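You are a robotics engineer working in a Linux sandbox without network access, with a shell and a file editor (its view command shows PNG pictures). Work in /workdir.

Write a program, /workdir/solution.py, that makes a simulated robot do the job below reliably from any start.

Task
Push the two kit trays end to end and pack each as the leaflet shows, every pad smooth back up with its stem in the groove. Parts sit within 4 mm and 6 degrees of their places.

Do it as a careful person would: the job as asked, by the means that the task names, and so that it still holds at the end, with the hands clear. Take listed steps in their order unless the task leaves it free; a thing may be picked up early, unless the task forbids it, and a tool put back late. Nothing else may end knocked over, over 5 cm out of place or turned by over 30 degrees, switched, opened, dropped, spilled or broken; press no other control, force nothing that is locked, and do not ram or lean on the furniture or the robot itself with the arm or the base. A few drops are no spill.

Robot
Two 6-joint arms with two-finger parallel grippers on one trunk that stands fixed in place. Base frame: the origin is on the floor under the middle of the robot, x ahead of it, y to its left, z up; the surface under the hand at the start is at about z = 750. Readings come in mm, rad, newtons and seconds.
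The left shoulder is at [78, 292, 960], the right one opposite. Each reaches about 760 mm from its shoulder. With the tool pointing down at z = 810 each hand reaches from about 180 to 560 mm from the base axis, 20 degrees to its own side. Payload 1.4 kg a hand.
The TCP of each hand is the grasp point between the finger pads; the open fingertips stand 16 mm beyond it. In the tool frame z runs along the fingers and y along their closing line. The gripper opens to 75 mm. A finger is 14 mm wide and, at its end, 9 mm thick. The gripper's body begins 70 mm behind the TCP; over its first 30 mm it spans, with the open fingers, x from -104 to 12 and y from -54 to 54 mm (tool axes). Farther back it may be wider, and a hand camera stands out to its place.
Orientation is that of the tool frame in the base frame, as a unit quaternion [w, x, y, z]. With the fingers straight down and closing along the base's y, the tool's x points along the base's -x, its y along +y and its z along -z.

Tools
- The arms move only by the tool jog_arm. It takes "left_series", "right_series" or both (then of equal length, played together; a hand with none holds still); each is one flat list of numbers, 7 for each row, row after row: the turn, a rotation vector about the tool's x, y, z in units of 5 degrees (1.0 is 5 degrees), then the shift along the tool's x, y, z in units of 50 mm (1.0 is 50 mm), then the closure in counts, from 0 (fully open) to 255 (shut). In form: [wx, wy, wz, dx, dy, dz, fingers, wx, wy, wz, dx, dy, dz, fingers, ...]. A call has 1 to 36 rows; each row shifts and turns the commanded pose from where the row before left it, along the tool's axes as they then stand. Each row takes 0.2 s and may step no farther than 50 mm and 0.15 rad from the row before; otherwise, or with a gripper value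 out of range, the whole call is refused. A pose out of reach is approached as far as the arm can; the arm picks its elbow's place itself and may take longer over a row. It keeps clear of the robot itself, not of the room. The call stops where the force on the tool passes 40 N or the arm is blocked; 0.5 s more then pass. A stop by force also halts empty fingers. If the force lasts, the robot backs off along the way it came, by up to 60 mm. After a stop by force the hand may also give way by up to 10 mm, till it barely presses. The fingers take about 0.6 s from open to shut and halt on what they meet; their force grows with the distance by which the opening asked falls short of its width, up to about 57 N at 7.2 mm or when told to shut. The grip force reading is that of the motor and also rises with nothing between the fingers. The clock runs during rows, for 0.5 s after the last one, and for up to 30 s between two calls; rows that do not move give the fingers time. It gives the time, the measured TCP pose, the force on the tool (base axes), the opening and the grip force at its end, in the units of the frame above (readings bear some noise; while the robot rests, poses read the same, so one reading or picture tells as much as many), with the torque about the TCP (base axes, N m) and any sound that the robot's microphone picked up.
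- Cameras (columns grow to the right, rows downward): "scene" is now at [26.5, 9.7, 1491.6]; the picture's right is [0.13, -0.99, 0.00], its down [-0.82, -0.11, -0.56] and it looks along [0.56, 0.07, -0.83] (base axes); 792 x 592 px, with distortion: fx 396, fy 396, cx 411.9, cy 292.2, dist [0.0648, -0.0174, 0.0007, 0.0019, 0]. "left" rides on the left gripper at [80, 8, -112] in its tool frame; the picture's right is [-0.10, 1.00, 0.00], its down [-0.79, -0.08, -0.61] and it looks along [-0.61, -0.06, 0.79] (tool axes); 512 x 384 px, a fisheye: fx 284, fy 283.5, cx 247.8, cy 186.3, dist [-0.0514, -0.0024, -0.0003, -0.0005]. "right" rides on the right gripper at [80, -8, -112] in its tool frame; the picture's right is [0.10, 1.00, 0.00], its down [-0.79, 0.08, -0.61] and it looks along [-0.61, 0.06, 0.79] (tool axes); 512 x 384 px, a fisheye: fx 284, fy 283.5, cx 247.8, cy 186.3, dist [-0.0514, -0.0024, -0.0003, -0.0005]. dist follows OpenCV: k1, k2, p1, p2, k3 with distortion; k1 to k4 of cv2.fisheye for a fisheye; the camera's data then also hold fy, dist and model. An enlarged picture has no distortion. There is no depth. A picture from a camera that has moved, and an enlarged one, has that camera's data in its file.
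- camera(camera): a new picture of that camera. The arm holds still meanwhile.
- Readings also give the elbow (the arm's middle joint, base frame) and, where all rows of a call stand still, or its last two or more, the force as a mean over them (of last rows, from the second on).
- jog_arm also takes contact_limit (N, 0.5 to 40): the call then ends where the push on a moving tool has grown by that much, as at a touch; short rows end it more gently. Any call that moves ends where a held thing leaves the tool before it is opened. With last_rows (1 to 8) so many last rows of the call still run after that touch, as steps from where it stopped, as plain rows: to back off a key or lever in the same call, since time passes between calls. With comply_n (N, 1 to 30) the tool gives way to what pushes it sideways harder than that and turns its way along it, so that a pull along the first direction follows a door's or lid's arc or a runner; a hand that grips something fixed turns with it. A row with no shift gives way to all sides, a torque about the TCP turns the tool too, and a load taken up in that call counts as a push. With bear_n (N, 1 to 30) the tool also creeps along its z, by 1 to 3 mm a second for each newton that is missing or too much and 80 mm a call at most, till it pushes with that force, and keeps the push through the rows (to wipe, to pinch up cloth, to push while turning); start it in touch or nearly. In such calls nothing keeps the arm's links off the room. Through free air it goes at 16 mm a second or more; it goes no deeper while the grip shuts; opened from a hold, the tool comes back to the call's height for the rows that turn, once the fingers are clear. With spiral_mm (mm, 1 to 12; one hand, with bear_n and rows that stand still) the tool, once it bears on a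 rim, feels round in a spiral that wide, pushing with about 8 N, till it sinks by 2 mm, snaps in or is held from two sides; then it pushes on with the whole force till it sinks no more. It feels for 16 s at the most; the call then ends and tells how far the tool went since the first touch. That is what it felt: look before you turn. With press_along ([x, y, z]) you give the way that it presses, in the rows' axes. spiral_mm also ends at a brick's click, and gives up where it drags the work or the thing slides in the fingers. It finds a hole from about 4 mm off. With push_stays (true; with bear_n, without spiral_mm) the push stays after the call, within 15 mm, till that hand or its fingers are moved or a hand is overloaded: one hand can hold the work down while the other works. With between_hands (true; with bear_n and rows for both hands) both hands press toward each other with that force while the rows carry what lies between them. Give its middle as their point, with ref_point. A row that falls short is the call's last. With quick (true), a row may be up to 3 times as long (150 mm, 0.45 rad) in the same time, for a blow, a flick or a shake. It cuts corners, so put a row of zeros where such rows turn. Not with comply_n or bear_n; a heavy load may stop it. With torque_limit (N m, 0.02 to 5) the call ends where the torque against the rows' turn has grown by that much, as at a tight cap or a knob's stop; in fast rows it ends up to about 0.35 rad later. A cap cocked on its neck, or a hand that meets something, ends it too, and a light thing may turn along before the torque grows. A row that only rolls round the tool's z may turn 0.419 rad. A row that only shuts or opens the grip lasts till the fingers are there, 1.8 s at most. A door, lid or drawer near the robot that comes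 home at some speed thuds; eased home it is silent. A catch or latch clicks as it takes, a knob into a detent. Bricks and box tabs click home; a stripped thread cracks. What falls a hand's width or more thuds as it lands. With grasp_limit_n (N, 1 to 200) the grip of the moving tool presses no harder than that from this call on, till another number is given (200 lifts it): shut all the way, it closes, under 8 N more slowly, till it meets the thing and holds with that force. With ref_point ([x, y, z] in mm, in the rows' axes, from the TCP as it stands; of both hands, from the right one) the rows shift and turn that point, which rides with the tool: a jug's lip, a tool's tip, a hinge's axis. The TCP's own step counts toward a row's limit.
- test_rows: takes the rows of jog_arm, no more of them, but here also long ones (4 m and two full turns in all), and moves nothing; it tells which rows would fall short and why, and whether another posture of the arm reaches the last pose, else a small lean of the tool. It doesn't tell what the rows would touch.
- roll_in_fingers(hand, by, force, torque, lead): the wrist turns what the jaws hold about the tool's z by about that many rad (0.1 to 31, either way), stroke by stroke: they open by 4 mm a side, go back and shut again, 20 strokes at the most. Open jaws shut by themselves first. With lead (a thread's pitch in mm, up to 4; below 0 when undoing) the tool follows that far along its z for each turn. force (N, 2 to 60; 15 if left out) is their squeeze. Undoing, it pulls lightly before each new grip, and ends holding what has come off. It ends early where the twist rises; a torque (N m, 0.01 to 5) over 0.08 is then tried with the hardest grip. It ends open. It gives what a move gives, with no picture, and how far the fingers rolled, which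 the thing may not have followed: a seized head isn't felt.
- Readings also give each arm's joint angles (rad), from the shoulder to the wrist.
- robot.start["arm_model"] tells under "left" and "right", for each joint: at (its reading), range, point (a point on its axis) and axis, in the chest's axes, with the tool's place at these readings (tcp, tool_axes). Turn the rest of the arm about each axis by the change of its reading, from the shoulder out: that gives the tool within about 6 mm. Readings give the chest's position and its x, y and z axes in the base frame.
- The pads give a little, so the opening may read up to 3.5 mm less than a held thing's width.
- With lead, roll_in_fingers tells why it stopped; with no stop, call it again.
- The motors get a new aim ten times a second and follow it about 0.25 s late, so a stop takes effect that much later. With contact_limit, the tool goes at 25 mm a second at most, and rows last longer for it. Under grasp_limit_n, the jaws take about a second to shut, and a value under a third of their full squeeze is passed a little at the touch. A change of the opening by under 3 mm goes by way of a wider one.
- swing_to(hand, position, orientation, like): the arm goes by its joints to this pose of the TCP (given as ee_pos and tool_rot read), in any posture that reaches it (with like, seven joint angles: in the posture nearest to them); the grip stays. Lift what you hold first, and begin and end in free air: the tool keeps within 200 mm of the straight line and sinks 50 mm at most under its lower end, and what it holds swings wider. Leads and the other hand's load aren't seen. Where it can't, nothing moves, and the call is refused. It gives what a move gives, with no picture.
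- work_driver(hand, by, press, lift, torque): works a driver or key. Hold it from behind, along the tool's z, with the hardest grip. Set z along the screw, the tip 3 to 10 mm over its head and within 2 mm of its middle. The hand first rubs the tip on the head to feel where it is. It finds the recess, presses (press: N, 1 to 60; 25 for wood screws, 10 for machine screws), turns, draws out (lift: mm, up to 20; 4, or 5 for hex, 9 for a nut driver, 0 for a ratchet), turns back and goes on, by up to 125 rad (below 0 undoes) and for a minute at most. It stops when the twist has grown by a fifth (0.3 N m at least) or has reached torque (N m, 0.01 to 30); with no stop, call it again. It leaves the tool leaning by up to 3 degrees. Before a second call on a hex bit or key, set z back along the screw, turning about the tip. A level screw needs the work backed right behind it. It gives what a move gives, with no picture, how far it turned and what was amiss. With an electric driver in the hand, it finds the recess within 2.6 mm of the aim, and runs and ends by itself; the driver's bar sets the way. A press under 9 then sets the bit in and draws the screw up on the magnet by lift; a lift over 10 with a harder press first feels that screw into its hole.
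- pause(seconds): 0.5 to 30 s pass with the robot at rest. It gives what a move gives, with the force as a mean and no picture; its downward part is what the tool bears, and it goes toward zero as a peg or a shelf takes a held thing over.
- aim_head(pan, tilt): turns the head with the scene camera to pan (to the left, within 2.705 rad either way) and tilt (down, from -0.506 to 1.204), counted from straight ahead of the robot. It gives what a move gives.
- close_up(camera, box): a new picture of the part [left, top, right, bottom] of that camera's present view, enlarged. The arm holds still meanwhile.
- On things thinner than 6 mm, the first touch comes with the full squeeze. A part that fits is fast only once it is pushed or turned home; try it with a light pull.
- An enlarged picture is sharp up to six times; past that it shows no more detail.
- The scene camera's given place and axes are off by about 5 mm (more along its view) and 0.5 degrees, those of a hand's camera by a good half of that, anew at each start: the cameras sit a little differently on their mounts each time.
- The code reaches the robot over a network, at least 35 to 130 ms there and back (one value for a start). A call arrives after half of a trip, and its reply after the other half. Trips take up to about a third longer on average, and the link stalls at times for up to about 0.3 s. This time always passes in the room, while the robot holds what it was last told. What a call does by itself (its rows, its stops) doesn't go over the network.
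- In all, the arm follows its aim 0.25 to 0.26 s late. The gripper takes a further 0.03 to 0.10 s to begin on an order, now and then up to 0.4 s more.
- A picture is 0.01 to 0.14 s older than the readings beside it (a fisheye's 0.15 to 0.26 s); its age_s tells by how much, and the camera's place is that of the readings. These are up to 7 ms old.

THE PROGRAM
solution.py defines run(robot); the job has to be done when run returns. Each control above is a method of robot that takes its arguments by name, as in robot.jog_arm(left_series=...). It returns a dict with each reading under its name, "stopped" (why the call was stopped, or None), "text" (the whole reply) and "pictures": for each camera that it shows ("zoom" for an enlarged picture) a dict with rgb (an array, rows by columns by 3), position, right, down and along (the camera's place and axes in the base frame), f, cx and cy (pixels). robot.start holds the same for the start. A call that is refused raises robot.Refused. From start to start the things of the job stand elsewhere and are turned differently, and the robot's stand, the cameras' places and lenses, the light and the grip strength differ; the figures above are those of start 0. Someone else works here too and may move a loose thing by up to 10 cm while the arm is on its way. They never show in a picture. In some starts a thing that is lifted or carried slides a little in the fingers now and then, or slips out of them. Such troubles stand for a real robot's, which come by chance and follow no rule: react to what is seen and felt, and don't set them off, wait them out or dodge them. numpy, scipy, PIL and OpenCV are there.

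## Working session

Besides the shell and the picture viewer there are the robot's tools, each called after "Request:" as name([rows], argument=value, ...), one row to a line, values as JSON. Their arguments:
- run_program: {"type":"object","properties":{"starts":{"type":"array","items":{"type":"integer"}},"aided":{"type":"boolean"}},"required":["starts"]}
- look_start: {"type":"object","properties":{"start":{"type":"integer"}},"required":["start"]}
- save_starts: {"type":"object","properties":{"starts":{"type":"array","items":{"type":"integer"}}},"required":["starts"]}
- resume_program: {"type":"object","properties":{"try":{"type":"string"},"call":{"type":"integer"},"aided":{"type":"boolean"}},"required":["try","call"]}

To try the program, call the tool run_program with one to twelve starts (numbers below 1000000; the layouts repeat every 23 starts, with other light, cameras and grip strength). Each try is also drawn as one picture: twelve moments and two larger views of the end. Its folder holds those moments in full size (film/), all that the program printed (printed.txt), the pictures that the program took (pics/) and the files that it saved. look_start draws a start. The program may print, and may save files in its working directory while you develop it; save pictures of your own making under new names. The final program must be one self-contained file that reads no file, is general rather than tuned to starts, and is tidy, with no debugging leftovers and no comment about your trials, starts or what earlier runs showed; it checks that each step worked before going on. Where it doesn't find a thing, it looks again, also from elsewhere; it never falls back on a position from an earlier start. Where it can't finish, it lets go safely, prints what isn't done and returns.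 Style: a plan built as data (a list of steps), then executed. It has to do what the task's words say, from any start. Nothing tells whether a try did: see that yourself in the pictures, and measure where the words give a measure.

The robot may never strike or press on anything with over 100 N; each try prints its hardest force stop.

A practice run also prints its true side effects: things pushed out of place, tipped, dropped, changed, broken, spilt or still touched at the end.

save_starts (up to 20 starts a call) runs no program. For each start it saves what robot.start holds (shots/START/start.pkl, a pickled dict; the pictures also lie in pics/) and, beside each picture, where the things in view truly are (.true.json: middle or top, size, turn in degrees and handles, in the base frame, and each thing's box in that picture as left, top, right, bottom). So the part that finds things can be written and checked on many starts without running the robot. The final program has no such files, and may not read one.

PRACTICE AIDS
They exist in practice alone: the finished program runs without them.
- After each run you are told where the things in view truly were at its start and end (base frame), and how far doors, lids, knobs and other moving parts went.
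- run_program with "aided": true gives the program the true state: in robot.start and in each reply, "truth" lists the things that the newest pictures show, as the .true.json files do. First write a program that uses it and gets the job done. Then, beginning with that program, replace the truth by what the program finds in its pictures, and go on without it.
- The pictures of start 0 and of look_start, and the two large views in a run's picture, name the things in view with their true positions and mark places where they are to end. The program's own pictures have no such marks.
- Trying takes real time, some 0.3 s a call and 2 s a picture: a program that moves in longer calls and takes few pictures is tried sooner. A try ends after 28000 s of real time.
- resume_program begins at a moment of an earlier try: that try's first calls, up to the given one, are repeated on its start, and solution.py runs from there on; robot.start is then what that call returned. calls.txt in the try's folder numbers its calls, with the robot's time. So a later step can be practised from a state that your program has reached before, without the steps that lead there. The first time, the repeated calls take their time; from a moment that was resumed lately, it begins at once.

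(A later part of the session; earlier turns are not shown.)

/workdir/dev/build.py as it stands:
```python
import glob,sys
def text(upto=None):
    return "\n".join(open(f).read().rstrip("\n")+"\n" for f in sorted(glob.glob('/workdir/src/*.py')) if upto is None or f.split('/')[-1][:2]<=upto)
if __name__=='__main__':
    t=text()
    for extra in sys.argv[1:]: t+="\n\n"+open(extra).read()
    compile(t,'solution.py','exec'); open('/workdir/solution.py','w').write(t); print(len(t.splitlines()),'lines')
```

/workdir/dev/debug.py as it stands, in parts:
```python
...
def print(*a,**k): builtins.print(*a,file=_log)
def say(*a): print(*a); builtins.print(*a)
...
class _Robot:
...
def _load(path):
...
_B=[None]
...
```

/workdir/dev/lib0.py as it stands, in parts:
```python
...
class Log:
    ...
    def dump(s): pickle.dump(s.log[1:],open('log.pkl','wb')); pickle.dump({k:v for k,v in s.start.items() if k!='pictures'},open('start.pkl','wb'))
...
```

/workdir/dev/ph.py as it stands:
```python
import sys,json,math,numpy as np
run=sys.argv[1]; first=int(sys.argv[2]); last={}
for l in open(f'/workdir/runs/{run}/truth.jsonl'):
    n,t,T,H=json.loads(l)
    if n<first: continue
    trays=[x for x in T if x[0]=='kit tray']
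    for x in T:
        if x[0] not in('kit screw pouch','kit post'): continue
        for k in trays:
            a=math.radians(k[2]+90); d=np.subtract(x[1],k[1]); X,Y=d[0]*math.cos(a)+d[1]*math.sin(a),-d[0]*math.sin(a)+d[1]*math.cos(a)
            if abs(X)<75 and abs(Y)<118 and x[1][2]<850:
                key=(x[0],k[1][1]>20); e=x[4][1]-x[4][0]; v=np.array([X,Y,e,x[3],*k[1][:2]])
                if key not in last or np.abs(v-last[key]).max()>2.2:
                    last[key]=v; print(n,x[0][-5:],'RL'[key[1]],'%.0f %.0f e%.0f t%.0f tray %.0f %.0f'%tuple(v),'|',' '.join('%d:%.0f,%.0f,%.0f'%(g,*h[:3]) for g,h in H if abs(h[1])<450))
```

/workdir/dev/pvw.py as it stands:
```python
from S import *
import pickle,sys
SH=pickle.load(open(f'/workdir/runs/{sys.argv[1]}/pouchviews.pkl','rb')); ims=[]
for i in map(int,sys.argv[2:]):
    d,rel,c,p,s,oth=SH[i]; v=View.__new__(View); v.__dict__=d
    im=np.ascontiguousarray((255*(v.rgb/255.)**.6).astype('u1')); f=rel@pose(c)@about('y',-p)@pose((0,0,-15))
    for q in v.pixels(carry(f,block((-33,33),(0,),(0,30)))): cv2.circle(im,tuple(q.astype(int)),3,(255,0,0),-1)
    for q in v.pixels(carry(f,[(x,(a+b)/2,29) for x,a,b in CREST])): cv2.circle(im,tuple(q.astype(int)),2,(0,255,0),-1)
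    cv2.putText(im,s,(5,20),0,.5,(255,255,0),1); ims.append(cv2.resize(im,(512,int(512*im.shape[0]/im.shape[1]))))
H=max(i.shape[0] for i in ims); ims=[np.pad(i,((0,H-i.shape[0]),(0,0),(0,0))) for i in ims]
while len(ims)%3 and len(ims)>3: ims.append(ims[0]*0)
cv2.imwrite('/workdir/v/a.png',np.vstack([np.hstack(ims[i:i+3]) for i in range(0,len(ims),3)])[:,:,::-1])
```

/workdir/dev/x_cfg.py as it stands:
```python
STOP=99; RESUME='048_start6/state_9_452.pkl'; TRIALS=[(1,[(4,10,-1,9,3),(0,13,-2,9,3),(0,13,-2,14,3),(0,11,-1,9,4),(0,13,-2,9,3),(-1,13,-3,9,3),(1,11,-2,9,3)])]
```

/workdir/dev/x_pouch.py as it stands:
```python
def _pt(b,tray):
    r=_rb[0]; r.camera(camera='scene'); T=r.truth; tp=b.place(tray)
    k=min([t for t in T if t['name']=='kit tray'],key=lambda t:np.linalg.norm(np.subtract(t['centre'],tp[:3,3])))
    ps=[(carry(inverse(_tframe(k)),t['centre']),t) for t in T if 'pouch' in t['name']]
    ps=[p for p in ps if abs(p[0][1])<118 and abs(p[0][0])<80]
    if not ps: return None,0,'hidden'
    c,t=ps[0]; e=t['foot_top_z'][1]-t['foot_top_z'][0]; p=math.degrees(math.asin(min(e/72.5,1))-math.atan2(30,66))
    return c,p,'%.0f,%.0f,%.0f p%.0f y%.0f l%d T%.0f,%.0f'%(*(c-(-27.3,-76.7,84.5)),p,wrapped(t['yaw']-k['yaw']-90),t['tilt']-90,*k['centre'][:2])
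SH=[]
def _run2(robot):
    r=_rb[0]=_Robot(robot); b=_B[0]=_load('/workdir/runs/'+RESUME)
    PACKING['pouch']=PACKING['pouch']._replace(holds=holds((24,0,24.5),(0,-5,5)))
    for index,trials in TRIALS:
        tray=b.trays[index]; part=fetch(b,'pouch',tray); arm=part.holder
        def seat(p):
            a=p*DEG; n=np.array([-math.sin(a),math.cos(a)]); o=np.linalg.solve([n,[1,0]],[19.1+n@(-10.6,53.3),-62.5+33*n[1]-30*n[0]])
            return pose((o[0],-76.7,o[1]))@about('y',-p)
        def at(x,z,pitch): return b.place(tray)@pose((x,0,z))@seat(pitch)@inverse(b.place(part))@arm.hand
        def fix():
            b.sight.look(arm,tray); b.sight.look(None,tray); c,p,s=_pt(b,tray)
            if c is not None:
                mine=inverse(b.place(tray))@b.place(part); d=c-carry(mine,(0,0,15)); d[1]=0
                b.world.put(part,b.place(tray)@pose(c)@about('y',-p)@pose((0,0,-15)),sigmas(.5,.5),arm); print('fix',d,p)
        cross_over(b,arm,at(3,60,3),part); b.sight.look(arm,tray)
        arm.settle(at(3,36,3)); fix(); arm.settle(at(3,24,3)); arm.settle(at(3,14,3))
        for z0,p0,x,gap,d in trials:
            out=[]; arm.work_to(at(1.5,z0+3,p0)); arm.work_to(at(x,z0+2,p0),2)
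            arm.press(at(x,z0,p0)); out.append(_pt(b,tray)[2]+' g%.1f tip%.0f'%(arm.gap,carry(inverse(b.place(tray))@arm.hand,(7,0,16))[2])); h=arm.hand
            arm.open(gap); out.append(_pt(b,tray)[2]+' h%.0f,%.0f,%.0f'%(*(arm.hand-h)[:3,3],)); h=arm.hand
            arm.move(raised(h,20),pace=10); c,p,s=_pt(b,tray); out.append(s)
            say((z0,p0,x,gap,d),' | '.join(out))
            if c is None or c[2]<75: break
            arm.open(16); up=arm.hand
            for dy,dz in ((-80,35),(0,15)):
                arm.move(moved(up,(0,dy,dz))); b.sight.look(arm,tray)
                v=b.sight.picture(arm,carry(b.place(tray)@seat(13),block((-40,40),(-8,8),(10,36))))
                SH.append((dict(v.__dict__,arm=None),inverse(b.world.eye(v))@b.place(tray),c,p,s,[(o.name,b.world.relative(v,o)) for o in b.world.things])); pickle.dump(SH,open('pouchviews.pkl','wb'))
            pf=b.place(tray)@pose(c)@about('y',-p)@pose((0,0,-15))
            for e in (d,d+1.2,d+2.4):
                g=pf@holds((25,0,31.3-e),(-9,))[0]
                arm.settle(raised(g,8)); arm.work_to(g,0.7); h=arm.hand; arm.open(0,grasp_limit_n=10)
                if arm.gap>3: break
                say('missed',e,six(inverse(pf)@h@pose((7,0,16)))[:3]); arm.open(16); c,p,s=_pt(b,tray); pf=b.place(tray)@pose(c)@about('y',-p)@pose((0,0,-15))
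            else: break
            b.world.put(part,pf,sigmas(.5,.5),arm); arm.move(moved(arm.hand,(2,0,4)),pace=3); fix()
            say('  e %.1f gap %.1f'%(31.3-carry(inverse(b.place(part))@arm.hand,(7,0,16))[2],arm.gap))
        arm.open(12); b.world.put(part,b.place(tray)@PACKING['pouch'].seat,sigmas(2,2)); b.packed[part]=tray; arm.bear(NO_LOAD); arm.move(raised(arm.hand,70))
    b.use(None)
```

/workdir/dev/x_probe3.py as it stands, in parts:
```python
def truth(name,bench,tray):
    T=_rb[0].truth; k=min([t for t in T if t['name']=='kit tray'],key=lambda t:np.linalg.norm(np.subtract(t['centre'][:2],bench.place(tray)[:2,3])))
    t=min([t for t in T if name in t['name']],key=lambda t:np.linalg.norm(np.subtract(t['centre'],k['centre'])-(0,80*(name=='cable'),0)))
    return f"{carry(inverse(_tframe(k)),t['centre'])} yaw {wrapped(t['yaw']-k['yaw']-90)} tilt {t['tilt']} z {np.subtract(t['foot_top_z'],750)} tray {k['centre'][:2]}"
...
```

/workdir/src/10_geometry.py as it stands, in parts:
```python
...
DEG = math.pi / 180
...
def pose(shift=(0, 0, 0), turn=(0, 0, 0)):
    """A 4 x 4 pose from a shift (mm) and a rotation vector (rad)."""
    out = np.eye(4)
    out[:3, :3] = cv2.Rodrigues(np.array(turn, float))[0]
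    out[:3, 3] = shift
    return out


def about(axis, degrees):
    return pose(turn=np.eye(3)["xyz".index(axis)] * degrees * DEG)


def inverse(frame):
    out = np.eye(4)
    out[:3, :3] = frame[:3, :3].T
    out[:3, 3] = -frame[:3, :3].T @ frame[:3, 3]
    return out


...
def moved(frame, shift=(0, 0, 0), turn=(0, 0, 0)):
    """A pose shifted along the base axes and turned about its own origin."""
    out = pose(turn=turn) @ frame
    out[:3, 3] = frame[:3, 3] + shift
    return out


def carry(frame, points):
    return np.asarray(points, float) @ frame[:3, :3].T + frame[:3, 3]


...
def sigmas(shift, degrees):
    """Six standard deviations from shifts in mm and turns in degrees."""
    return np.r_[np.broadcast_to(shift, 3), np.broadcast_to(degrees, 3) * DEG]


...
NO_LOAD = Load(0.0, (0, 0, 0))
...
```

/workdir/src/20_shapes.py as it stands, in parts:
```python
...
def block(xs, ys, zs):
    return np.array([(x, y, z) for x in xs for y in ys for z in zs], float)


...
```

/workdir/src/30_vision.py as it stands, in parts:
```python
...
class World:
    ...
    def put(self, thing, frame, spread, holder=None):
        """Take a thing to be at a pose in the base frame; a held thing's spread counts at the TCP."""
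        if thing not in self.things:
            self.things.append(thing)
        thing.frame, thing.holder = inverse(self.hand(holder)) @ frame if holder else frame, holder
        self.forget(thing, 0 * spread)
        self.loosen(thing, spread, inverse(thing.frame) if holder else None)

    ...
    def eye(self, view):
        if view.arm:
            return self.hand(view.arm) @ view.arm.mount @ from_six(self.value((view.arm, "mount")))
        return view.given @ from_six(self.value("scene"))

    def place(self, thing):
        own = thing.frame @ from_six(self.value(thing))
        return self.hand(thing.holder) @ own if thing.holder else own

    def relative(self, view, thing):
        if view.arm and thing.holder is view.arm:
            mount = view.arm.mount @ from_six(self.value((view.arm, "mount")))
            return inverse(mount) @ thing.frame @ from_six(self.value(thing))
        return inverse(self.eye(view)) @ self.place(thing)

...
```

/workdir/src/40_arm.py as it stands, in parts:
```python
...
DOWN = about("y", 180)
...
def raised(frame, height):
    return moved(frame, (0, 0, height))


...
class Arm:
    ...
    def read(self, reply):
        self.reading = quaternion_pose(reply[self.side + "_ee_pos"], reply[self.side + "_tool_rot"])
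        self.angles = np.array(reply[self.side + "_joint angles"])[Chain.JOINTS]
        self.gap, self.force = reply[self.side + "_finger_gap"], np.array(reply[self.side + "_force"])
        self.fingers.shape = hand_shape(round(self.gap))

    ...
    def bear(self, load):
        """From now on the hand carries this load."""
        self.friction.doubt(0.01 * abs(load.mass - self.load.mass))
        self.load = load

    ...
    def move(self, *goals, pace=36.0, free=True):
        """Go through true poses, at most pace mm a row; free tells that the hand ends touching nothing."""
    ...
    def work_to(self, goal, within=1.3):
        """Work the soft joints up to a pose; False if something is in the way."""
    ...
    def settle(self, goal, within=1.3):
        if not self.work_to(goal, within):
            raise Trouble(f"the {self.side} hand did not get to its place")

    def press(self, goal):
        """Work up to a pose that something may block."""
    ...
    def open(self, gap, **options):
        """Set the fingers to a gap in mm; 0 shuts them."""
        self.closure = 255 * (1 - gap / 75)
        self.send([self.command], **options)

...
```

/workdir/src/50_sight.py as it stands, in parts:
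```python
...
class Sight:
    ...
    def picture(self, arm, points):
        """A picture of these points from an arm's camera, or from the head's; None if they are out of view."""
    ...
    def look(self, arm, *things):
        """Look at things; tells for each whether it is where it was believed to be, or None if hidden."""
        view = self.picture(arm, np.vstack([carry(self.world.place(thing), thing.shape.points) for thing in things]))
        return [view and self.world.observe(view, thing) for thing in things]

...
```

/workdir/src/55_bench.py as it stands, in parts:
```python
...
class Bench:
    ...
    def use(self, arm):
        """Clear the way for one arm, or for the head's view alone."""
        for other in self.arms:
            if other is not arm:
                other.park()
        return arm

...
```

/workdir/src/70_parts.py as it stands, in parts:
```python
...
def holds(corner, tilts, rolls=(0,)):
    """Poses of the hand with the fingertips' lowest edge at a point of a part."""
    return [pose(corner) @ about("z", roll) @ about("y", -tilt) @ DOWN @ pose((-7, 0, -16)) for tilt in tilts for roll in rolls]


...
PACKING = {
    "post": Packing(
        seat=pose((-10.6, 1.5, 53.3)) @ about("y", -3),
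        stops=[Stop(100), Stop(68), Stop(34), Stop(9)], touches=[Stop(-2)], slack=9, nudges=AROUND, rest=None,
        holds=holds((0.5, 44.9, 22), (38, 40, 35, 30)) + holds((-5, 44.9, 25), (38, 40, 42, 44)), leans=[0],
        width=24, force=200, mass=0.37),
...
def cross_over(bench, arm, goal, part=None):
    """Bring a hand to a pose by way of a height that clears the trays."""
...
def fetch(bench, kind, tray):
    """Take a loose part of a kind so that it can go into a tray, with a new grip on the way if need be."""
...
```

Request:
resume_program(try="048_start6", call=452, aided=true)

```text
start 6: the program ran to its end; ended at 834 s after 223 calls; force stops 0; side effects: none; picture: runs/056_start6/film.png
truly, at the start (base frame, mm): kit post middle [568.0, 50.0, 804.0], turned 0.0 degrees; kit link arm middle [322.0, -461.0, 764.0], turned 85.0 degrees; kit charging pad middle [392.0, 323.0, 788.0], turned -86.0 degrees; kit screw pouch middle [525.0, -441.0, 771.0], turned -88.0 degrees; kit cable bundle middle [423.0, -429.0, 764.0], turned 94.0 degrees; kit tray middle [393.0, -209.0, 801.0], turned -81.0 degrees; kit post middle [568.0, -195.0, 804.0], turned 0.0 degrees; kit link arm middle [368.0, -446.0, 764.0], turned -89.0 degrees; kit charging pad middle [537.0, 327.0, 788.0], turned -91.0 degrees; kit screw pouch middle [575.0, -439.0, 771.0], turned -88.0 degrees; kit cable bundle middle [474.0, -443.0, 764.0], turned -87.0 degrees; kit tray middle [385.0, 94.0, 801.0], turned -102.0 degrees; small parts board middle [440.0, -444.0, 759.0], turned -88.0 degrees; pad rest middle [465.0, 325.0, 767.0], turned -89.0 degrees; post rest middle [558.0, -75.0, 775.0], turned -90.0 degrees
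truly, at the end (base frame, mm): kit post middle [392.0, 105.0, 805.0], turned -2.0 degrees; kit link arm middle [434.0, 66.0, 832.0], turned -92.0 degrees; kit charging pad middle [395.0, 78.0, 849.0], turned -93.0 degrees; kit screw pouch middle [363.0, 31.0, 833.0], turned -1.0 degrees; kit cable bundle middle [423.0, -429.0, 764.0], turned 94.0 degrees; kit tray middle [386.0, -131.0, 801.0], turned -91.0 degrees; kit post middle [386.0, -126.0, 805.0], turned -1.0 degrees; kit link arm middle [431.0, -174.0, 832.0], turned -92.0 degrees; kit charging pad middle [391.0, -160.0, 853.0], turned -92.0 degrees; kit screw pouch middle [575.0, -439.0, 771.0], turned -88.0 degrees; kit cable bundle middle [474.0, -443.0, 764.0], turned -87.0 degrees; kit tray middle [392.0, 105.0, 801.0], turned -92.0 degrees; small parts board middle [440.0, -444.0, 759.0], turned -88.0 degrees; pad rest middle [465.0, 325.0, 767.0], turned -89.0 degrees
(4, 10, -1, 9, 3) -0,-0,4 p11 y0 l-1 T393,105 g5.1 tip104 | 1,-0,-2 p27 y0 l0 T393,105 h-1,-0,-0 | 1,-0,-0 p27 y0 l0 T393,105
  e 6.2 gap 5.5
(0, 13, -2, 9, 3) 2,2,2 p17 y1 l0 T393,105 g5.5 tip103 | 1,2,-0 p25 y-1 l1 T393,105 h-1,-2,-0 | 1,1,-0 p26 y-4 l4 T393,105
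  e 4.8 gap 5.5
(0, 13, -2, 14, 3) -0,1,2 p13 y0 l1 T393,105 g5.5 tip103 | 1,1,-0 p24 y0 l0 T393,105 h1,-0,1 | 1,1,-0 p24 y0 l0 T393,105
  e 6.4 gap 5.4
(0, 11, -1, 9, 4) 2,2,2 p11 y0 l1 T392,105 g5.4 tip103 | 1,2,-0 p19 y-1 l0 T392,105 h-2,-1,-0 | 2,2,-0 p21 y-3 l2 T392,105
  e 5.2 gap 5.8
(0, 13, -2, 9, 3) 1,-0,2 p13 y0 l-1 T392,105 g5.8 tip103 | 1,-1,-0 p23 y0 l0 T392,105 h-0,-0,-0 | 1,-1,-0 p24 y0 l0 T392,105
  e 4.4 gap 5.4
(-1, 13, -3, 9, 3) 1,1,2 p15 y0 l1 T392,105 g5.4 tip103 | 1,1,-0 p21 y-3 l2 T392,105 h-2,-2,-0 | 1,1,-0 p24 y-4 l4 T392,105
  e 3.4 gap 5.7
(1, 11, -2, 9, 3) -0,-0,2 p11 y0 l-1 T392,105 g5.7 tip104 | 1,-0,-0 p27 y0 l0 T392,105 h1,-0,0 | 1,-0,-0 p27 y0 l0 T392,105
  e 3.5 gap 5.8
```

```bash
cd /workdir; python - <<'EOF'
t=open('dev/x_pouch.py').read()
a=t.index("            arm.open(16); up=arm.hand"); z=t.index("            pf=b.place(tray)@pose(c)")
t=t[:a]+"""            arm.open(0); up=arm.hand
            def tip(x,z): return b.place(tray)@pose((x,c[1],z))@about('y',-4)@DOWN@pose((0,0,-16))
            def shots(ways):
              for dy,dz in ways:
                arm.move(moved(up,(0,dy,dz))); b.sight.look(arm,tray)
                v=b.sight.picture(arm,carry(b.place(tray)@seat(13),block((-40,40),(-8,8),(10,36))))
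                SH.append((dict(v.__dict__,arm=None),inverse(b.world.eye(v))@b.place(tray),c,p,s,[(o.name,b.world.relative(v,o)) for o in b.world.things])); pickle.dump(SH,open('pouchviews.pkl','wb'))
            shots([(-80,35)]); arm.work_to(tip(-1,122)); b.sight.look(arm,tray); arm.work_to(tip(-1,113)); out=[]
            def note(): out.append(_pt(b,tray)[2]+' f%.1f,%.1f'%tuple(carry(inverse(b.place(tray))@arm.hand,(0,0,16))[[0,2]]))
            arm.move(tip(tz[1],tz[0]),pace=3); arm.work_to(tip(tz[1],tz[0]),.9); note()
            arm.move(tip(tz[2],tz[0]),pace=2,free=False); note()
            arm.move(tip(tz[2],tz[0]+7),pace=1.5); note(); say('   tamp',tz,' | '.join(out)); arm.move(raised(arm.hand,15))
            c,p,s=_pt(b,tray); arm.open(16); shots([(-80,35),(0,15)])
"""+t[z:]
t=t.replace("for z0,p0,x,gap,d in trials","for z0,p0,x,gap,d,tz in trials").replace("            say('  e %.1f gap","            print('  e %.1f gap").replace("max(103.2,","max(103.2,").replace("arm.work_to(at(x,z0+2,p0),2)","arm.work_to(at(x,z0+1,p0),2)")
t=t.replace("say((z0,p0,x,gap,d),' | '.join(out))","say((z0,p0,x,gap,d),out[0],'|',out[2])")
open('dev/x_pouch.py','w').write(t)
EOF
echo "STOP=99; RESUME='048_start6/state_9_452.pkl'; TRIALS=[(1,[(5,10,-3,9,2.5,(105.5,6,0)),(3,10,-4,9,2.5,(105.5,6,-2)),(3,10,-4,9,2.5,(106.5,5,-1)),(3,8,-4,9,2.5,(105,3,0)),(3,12,-4,9,2.5,(106,6,-1))])]" > dev/x_cfg.py; python dev/build.py dev/debug.py dev/x_pouch.py dev/x_cfg.py
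```

```text
1801 lines
```

Request:
resume_program(try="048_start6", call=452, aided=true)

```text
start 6: the program ran to its end; ended at 677 s after 70 calls; force stops 0; side effects: kit pouch1 is still touched; picture: runs/057_start6/film.png
truly, at the start (base frame, mm): kit post middle [568.0, 50.0, 804.0], turned 0.0 degrees; kit link arm middle [322.0, -461.0, 764.0], turned 85.0 degrees; kit charging pad middle [392.0, 323.0, 788.0], turned -86.0 degrees; kit screw pouch middle [525.0, -441.0, 771.0], turned -88.0 degrees; kit cable bundle middle [423.0, -429.0, 764.0], turned 94.0 degrees; kit tray middle [393.0, -209.0, 801.0], turned -81.0 degrees; kit post middle [568.0, -195.0, 804.0], turned 0.0 degrees; kit link arm middle [368.0, -446.0, 764.0], turned -89.0 degrees; kit charging pad middle [537.0, 327.0, 788.0], turned -91.0 degrees; kit screw pouch middle [575.0, -439.0, 771.0], turned -88.0 degrees; kit cable bundle middle [474.0, -443.0, 764.0], turned -87.0 degrees; kit tray middle [385.0, 94.0, 801.0], turned -102.0 degrees; small parts board middle [440.0, -444.0, 759.0], turned -88.0 degrees; pad rest middle [465.0, 325.0, 767.0], turned -89.0 degrees; post rest middle [558.0, -75.0, 775.0], turned -90.0 degrees
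truly, at the end (base frame, mm): kit post middle [390.0, 104.0, 806.0], turned 178.0 degrees; kit link arm middle [435.0, 66.0, 832.0], turned -91.0 degrees; kit charging pad middle [396.0, 75.0, 850.0], turned -92.0 degrees; kit screw pouch middle [363.0, 29.0, 839.0], turned -1.0 degrees; kit cable bundle middle [423.0, -429.0, 764.0], turned 94.0 degrees; kit tray middle [386.0, -131.0, 801.0], turned -91.0 degrees; kit post middle [386.0, -126.0, 805.0], turned -1.0 degrees; kit link arm middle [431.0, -174.0, 832.0], turned -92.0 degrees; kit charging pad middle [391.0, -160.0, 853.0], turned -92.0 degrees; kit screw pouch middle [575.0, -439.0, 771.0], turned -88.0 degrees; kit cable bundle middle [474.0, -443.0, 764.0], turned -87.0 degrees; kit tray middle [392.0, 105.0, 801.0], turned -92.0 degrees; post rest middle [558.0, -75.0, 775.0], turned -90.0 degrees; pad rest middle [465.0, 325.0, 767.0], turned -89.0 degrees; leaflet middle [715.0, -70.0, 1017.0], turned -90.0 degrees
(5, 10, -3, 9, 2.5) -1,-0,4 p11 y0 l-2 T393,105 g5.0 tip104 | 0,-1,-0 p25 y0 l0 T393,105
   tamp (105.5, 6, 0) 0,-1,2 p10 y-1 l0 T392,105 f5.9,105.8 | 0,-1,2 p10 y-1 l0 T392,105 f1.6,106.5 | 0,-1,2 p11 y-1 l0 T392,105 f-2.0,110.5
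CRASH Trouble("the right arm can't reach there")
```

```bash
cd /workdir; python dev/ph.py 057_start6 0 | grep " L "; grep -v "^  File\|^    " runs/057_start6/log.txt | tail -14 | cut -c1-130;  tail -16 runs/057_start6/moves.txt | sed -E 's/ q \[[^]]*\]//' | cut -c1-130; python - <<'EOF'
import json
for l in open('/workdir/runs/057_start6/truth.jsonl'):
    n,t,T,H=json.loads(l)
    if n>25: print(n,[(x[1],x[2],x[4]) for x in T if x[0] in('kit post','kit charging pad') and x[1][1]>0 and x[1][0]<450])
EOF
```

```text
3  post L 0 -1 e92 t90 tray 393 105 | 
29 pouch L -28 -77 e42 t88 tray 393 105 | 5:378,31,872
31 pouch L -27 -78 e54 t90 tray 393 105 | 10:375,31,871
46  post L 0 -1 e96 t90 tray 392 105 | 0:388,30,872
46 pouch L -27 -78 e41 t90 tray 392 105 | 0:388,30,872
68  post L -2 -1 e104 t90 tray 392 105 | 5:386,30,874
68 pouch L -26 -77 e48 t88 tray 392 105 | 5:386,30,874
  v9 r tray 1: True 0.96 L516 d=[3.7, -1.7, -1.2, -0.2, -0.2, -0.5]
  v11 r tray 1: True 0.78/0.78 L668 d=[-0.9, 0.3, 0.3, 0.2, 0.4, 0.1]
  settle r x1 [-0.1, 0.2, 0.5, -0.0, -0.2, -0.1]
  settle r x5 [0.9, 0.1, -0.3, 0.2, -0.1, -0.0]
  open 0: gap 5.6 force 8.1 hand moved [-0.4, 1.0, 0.2, 0.2, -0.1, 0.0]
  v13 r tray 1: True 0.81 L496 d=[0.7, -1.9, 1.0, 0.0, -0.0, -0.3]
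  v14 s tray 1: True 0.24/0.95 L612 d=[0.1, -0.0, -0.0, 0.0, 0.0, -0.0]
fix [0.6 0.  0.7] 17.01390061189386
  e 6.0 gap 5.6
  settle r x0 [-4.3, -0.2, 1.8, -0.1, -7.0, -0.0]
Traceback (most recent call last):
<run_path>.Trouble: the right arm can't reach there

CRASH Trouble("the right arm can't reach there")
44 t653.4 r rows 7 p [395.0, 31.1, 874.7] gap 0.0 F [-3.6, -3.2, -0.1] 
45 t654.4 r rows 2 p [394.2, 30.0, 873.4] gap 0.0 F [-4.3, -3.2, -1.0] 
47 t656.2 r rows 6 p [389.8, 29.7, 874.1] gap 0.0 F [5.5, 4.3, 1.5] 
49 t658.5 r rows 8 p [386.3, 27.3, 878.0] gap 0.0 F [-5.5, -4.4, -0.6] 
51 t659.6 r rows 2 p [385.1, 26.1, 891.0] gap 0.0 F [-4.0, -3.9, -1.2] 
53 t661.7 r rows 2 p [385.7, 25.7, 891.0] gap 16.0 F [0.0, 0.0, -0.3] 
54 t663.3 r rows 5 p [379.9, -47.1, 931.0] gap 16.0 F [3.5, 3.4, 0.9] 
57 t665.3 r rows 5 p [380.4, 29.6, 909.8] gap 16.0 F [-4.0, -4.4, -2.2] 
60 t668.4 r rows 10 p [390.3, 28.9, 879.8] gap 16.0 F [-5.8, -3.9, -0.3] 
61 t669.4 r rows 2 p [391.0, 28.7, 871.0] gap 16.0 F [-1.3, -1.7, 3.1] 
62 t670.4 r rows 2 p [391.2, 28.9, 872.0] gap 16.0 F [8.1, 7.4, 0.5] 
63 t671.4 r rows 2 p [390.0, 30.0, 872.3] gap 16.0 F [8.3, 5.9, 0.1] 
64 t672.5 r rows 2 p [391.1, 29.8, 873.8] gap 16.0 F [-2.8, -2.9, 0.9] 
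65 t673.4 r rows 2 p [391.2, 28.8, 871.0] gap 16.0 F [3.8, 4.4, 3.0] 
66 t675.0 r rows 2 p [390.8, 29.8, 871.2] gap 5.6 F [3.0, 1.5, 3.3] 
67 t676.4 r rows 4 p [391.8, 28.9, 874.2] gap 5.6 F [-4.0, -4.2, -0.6] 
29 [([393.0, 104.0, 805.0], -3.0, [759.0, 851.0]), ([397.0, 78.0, 849.0], -91.0, [845.0, 853.0])]
31 [([393.0, 104.0, 805.0], -3.0, [759.0, 851.0]), ([397.0, 78.0, 849.0], -91.0, [845.0, 853.0])]
33 [([393.0, 104.0, 805.0], -3.0, [759.0, 851.0]), ([397.0, 78.0, 849.0], -91.0, [845.0, 853.0])]
36 [([393.0, 104.0, 805.0], -3.0, [759.0, 851.0]), ([397.0, 78.0, 849.0], -91.0, [845.0, 853.0])]
37 [([393.0, 104.0, 805.0], -3.0, [759.0, 851.0]), ([397.0, 78.0, 849.0], -91.0, [845.0, 853.0])]
42 [([393.0, 104.0, 805.0], -3.0, [759.0, 851.0]), ([397.0, 78.0, 849.0], -91.0, [845.0, 853.0])]
46 [([392.0, 104.0, 805.0], 178.0, [757.0, 853.0]), ([396.0, 78.0, 849.0], -91.0, [845.0, 853.0])]
48 [([392.0, 104.0, 805.0], 178.0, [757.0, 854.0]), ([396.0, 78.0, 849.0], -91.0, [845.0, 853.0])]
50 [([392.0, 104.0, 806.0], 178.0, [757.0, 855.0]), ([396.0, 78.0, 850.0], -91.0, [846.0, 854.0])]
52 [([392.0, 104.0, 806.0], 178.0, [757.0, 855.0]), ([396.0, 78.0, 850.0], -91.0, [846.0, 854.0])]
55 [([392.0, 104.0, 806.0], 178.0, [757.0, 855.0]), ([396.0, 78.0, 850.0], -91.0, [846.0, 854.0])]
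56 [([392.0, 104.0, 806.0], 178.0, [757.0, 855.0]), ([396.0, 78.0, 850.0], -91.0, [846.0, 854.0])]
58 [([392.0, 104.0, 806.0], 178.0, [757.0, 855.0]), ([396.0, 78.0, 850.0], -91.0, [846.0, 854.0])]
59 [([392.0, 104.0, 806.0], 178.0, [757.0, 855.0]), ([396.0, 78.0, 850.0], -91.0, [846.0, 854.0])]
68 [([390.0, 104.0, 806.0], 178.0, [754.0, 858.0]), ([396.0, 75.0, 850.0], -92.0, [846.0, 854.0])]
69 [([390.0, 104.0, 806.0], 178.0, [754.0, 858.0]), ([396.0, 75.0, 850.0], -92.0, [846.0, 854.0])]
70 [([390.0, 104.0, 806.0], 178.0, [754.0, 858.0]), ([396.0, 75.0, 850.0], -92.0, [846.0, 854.0])]
```

```bash
cd /workdir
python - <<'EOF'
t=open('dev/x_pouch.py').read(); t=t[:t.index('def _run2')]
t+='''def _run2(robot):
    r=_rb[0]=_Robot(robot); b=_B[0]=_load('/workdir/runs/'+RESUME)
    PACKING['pouch']=PACKING['pouch']._replace(holds=holds((24,0,24.5),(0,-5,5)))
    for index,trials in TRIALS:
        tray=b.trays[index]; part=fetch(b,'pouch',tray); arm=part.holder
        def seat(p):
            a=p*DEG; n=np.array([-math.sin(a),math.cos(a)]); o=np.linalg.solve([n,[1,0]],[19.1+n@(-10,53.3),-62.5+33*n[1]-30*n[0]])
            return pose((o[0],-76.7,o[1]))@about('y',-p)
        def at(x,z,pitch): return b.place(tray)@pose((x,0,z))@seat(pitch)@inverse(b.place(part))@arm.hand
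        def fix():
            b.sight.look(arm,tray); c,p,s=_pt(b,tray)
            if c is not None: b.world.put(part,b.place(tray)@pose(c)@about('y',-p)@pose((0,0,-15)),sigmas(.5,.5),arm)
        def post(): return [(t['yaw'],t['foot_top_z'][1]-t['foot_top_z'][0]) for t in r.truth if t['name']=='kit post' and abs(t['centre'][1]-b.place(tray)[1,3])<30]
        def tipz(): return carry(inverse(b.place(tray))@arm.hand,(7,0,16))[2]
        cross_over(b,arm,at(3,60,3),part); b.sight.look(arm,tray)
        arm.settle(at(3,36,3)); fix(); arm.settle(at(3,24,3)); arm.settle(at(3,14,3)); arm.work_to(at(1.5,7,10)); arm.press(at(-3,5,10)); s=_pt(b,tray)[2]
        arm.open(10); b.world.put(part,b.place(tray)@seat(20),sigmas(2,2)); arm.bear(NO_LOAD); arm.move(raised(arm.hand,40),pace=15); say('drop',s,'|',_pt(b,tray)[2])
        arm=b.use(b.arms[index]); arm.closure=255*(1-16/75)
        for e0,p0,x,z,force in trials:
            c,p,s=_pt(b,tray)
            if c is None or c[2]<75: break
            pf=lambda: b.place(tray)@pose(c)@about('y',-p)@pose((0,0,-15))
            grip=lambda e: pf()@holds((25,0,31.7-e),(-12,))[0]
            arm.closure=255*(1-16/75)
            for dy,dz in ((80 if index else -80,55),(0,25)):
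                arm.move(moved(grip(0),(0,dy,dz))); b.sight.look(arm,tray)
                v=b.sight.picture(arm,carry(b.place(tray)@seat(13),block((-40,40),(-8,8),(10,36))))
                SH.append((dict(v.__dict__,arm=None),inverse(b.world.eye(v))@b.place(tray),c,p,s,[(o.name,b.world.relative(v,o)) for o in b.world.things])); pickle.dump(SH,open('pouchviews.pkl','wb'))
            for e in (e0,e0+1,e0+2):
                arm.settle(raised(grip(e),8)); arm.work_to(grip(e),0.7); got=31.7-carry(inverse(pf())@arm.hand,(7,0,16))[2]; arm.open(0,grasp_limit_n=force)
                if arm.gap>3: break
                say('missed %.1f'%got); arm.open(16); c,p,s=_pt(b,tray)
            else: break
            b.world.put(part,pf(),sigmas(.5,.5),arm); arm.move(at(1,4,(p+p0)/2),pace=3); out=['e%.1f g%.1f'%(got,arm.gap)]
            arm.work_to(at(0.5,3,p0)); arm.work_to(at(x,2,p0),2); out.append(_pt(b,tray)[2]); arm.press(at(x,z,p0)); out.append(_pt(b,tray)[2]+' tip%.1f'%tipz()); h=arm.hand
            arm.open(12); b.world.put(part,pf(),sigmas(2,2)); out.append(_pt(b,tray)[2]); arm.move(raised(arm.hand,15),pace=10); out.append(_pt(b,tray)[2].split()[1])
            say((e0,p0,x,z),' | '.join(o.split(' T')[0]+(' '+o.split()[-1] if 'tip' in o else '') for o in out),post())
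        b.packed[part]=tray; arm.move(raised(arm.hand,70))
    b.use(None)
'''
open('dev/x_pouch.py','w').write(t)
EOF
echo "STOP=99; RESUME='048_start6/state_9_452.pkl'; TRIALS=[(1,[(1.5,13,-2,-.5,20),(1.5,13,-2,-.5,20),(2,11,-2,-.5,20),(2,15,-2,-1,20),(2,13,-2,4,20),(1.5,13,-3,-1,10),(1.5,13,-1,0,30),(2,13,-2,-1,5)])]" > dev/x_cfg.py; python dev/build.py dev/debug.py dev/x_pouch.py dev/x_cfg.py
```

```text
1793 lines
```

Request:
resume_program(try="048_start6", call=452, aided=true)

```text
start 6: the program ran to its end; ended at 851 s after 246 calls; force stops 0; side effects: none; picture: runs/058_start6/film.png
truly, at the start (base frame, mm): kit post middle [568.0, 50.0, 804.0], turned 0.0 degrees; kit link arm middle [322.0, -461.0, 764.0], turned 85.0 degrees; kit charging pad middle [392.0, 323.0, 788.0], turned -86.0 degrees; kit screw pouch middle [525.0, -441.0, 771.0], turned -88.0 degrees; kit cable bundle middle [423.0, -429.0, 764.0], turned 94.0 degrees; kit tray middle [393.0, -209.0, 801.0], turned -81.0 degrees; kit post middle [568.0, -195.0, 804.0], turned 0.0 degrees; kit link arm middle [368.0, -446.0, 764.0], turned -89.0 degrees; kit charging pad middle [537.0, 327.0, 788.0], turned -91.0 degrees; kit screw pouch middle [575.0, -439.0, 771.0], turned -88.0 degrees; kit cable bundle middle [474.0, -443.0, 764.0], turned -87.0 degrees; kit tray middle [385.0, 94.0, 801.0], turned -102.0 degrees; small parts board middle [440.0, -444.0, 759.0], turned -88.0 degrees; pad rest middle [465.0, 325.0, 767.0], turned -89.0 degrees; post rest middle [558.0, -75.0, 775.0], turned -90.0 degrees
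truly, at the end (base frame, mm): kit post middle [392.0, 104.0, 805.0], turned -2.0 degrees; kit link arm middle [434.0, 66.0, 832.0], turned -92.0 degrees; kit charging pad middle [394.0, 76.0, 849.0], turned -92.0 degrees; kit screw pouch middle [362.0, 31.0, 835.0], turned -2.0 degrees; kit cable bundle middle [423.0, -429.0, 764.0], turned 94.0 degrees; kit tray middle [386.0, -131.0, 801.0], turned -91.0 degrees; kit post middle [386.0, -126.0, 805.0], turned -1.0 degrees; kit link arm middle [431.0, -174.0, 832.0], turned -92.0 degrees; kit charging pad middle [391.0, -160.0, 853.0], turned -92.0 degrees; kit screw pouch middle [574.0, -439.0, 771.0], turned -88.0 degrees; kit cable bundle middle [473.0, -443.0, 764.0], turned -87.0 degrees; kit tray middle [392.0, 105.0, 801.0], turned -92.0 degrees; small parts board middle [439.0, -444.0, 759.0], turned -88.0 degrees; pad rest middle [465.0, 325.0, 767.0], turned -89.0 degrees
drop -0,2,6 p11 y0 l0 T393,105 | -0,2,0 p15 y0 l0 T393,105
(1.5, 13, -2, -0.5) e1.3 g5.1 | 0,-2,0 p13 y0 l-1 | 0,-1,0 p13 y0 l-1 tip104.7 | 0,-1,0 p15 y1 l-1 | p18 [(-3.0, 93.0)]
(1.5, 13, -2, -0.5) e2.4 g5.1 | 1,-0,0 p21 y1 l-1 | 1,-0,-0 p21 y1 l-1 tip104.7 | 1,-1,-0 p23 y1 l0 | p23 [(-3.0, 94.0)]
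(2, 11, -2, -0.5) e2.7 g5.3 | 1,-1,2 p13 y0 l0 | 0,-1,2 p8 y0 l0 tip104.0 | 1,-1,-0 p27 y0 l0 | p27 [(-2.0, 95.0)]
(2, 15, -2, -1) e2.2 g5.3 | 1,-1,2 p15 y0 l-1 | 1,-1,0 p16 y0 l-1 tip105.2 | 1,-1,0 p16 y0 l0 | p16 [(-2.0, 95.0)]
(2, 13, -2, 4) e2.5 g5.1 | -0,-0,0 p13 y1 l-1 | -0,-0,2 p14 y0 l-1 tip105.0 | 1,-0,0 p16 y0 l0 | p16 [(-2.0, 95.0)]
(1.5, 13, -3, -1) e0.7 g5.7 | 1,-1,0 p18 y0 l-1 | 0,-1,0 p16 y0 l0 tip106.5 | 1,-1,-0 p19 y0 l0 | p19 [(-2.0, 95.0)]
missed 0.9
(1.5, 13, -1, 0) e2.2 g4.9 | 1,-2,4 p14 y0 l-1 | 0,-1,0 p13 y0 l-1 tip104.6 | 0,-1,0 p15 y0 l0 | p16 [(-2.0, 95.0)]
missed 1.2
(2, 13, -2, -1) e3.5 g5.9 | -0,2,2 p14 y0 l-1 | -0,2,0 p15 y0 l-1 tip102.8 | -0,2,0 p16 y0 l0 | p16 [(-2.0, 95.0)]
```

```bash
cd /workdir/dev; python pvw.py 058_start6 0 1 6 10 11 14; cp ../v/a.png ../v/b.png; python pvw.py 056_start6 0 2 4 6 8 10
```

```text
(no output)
```

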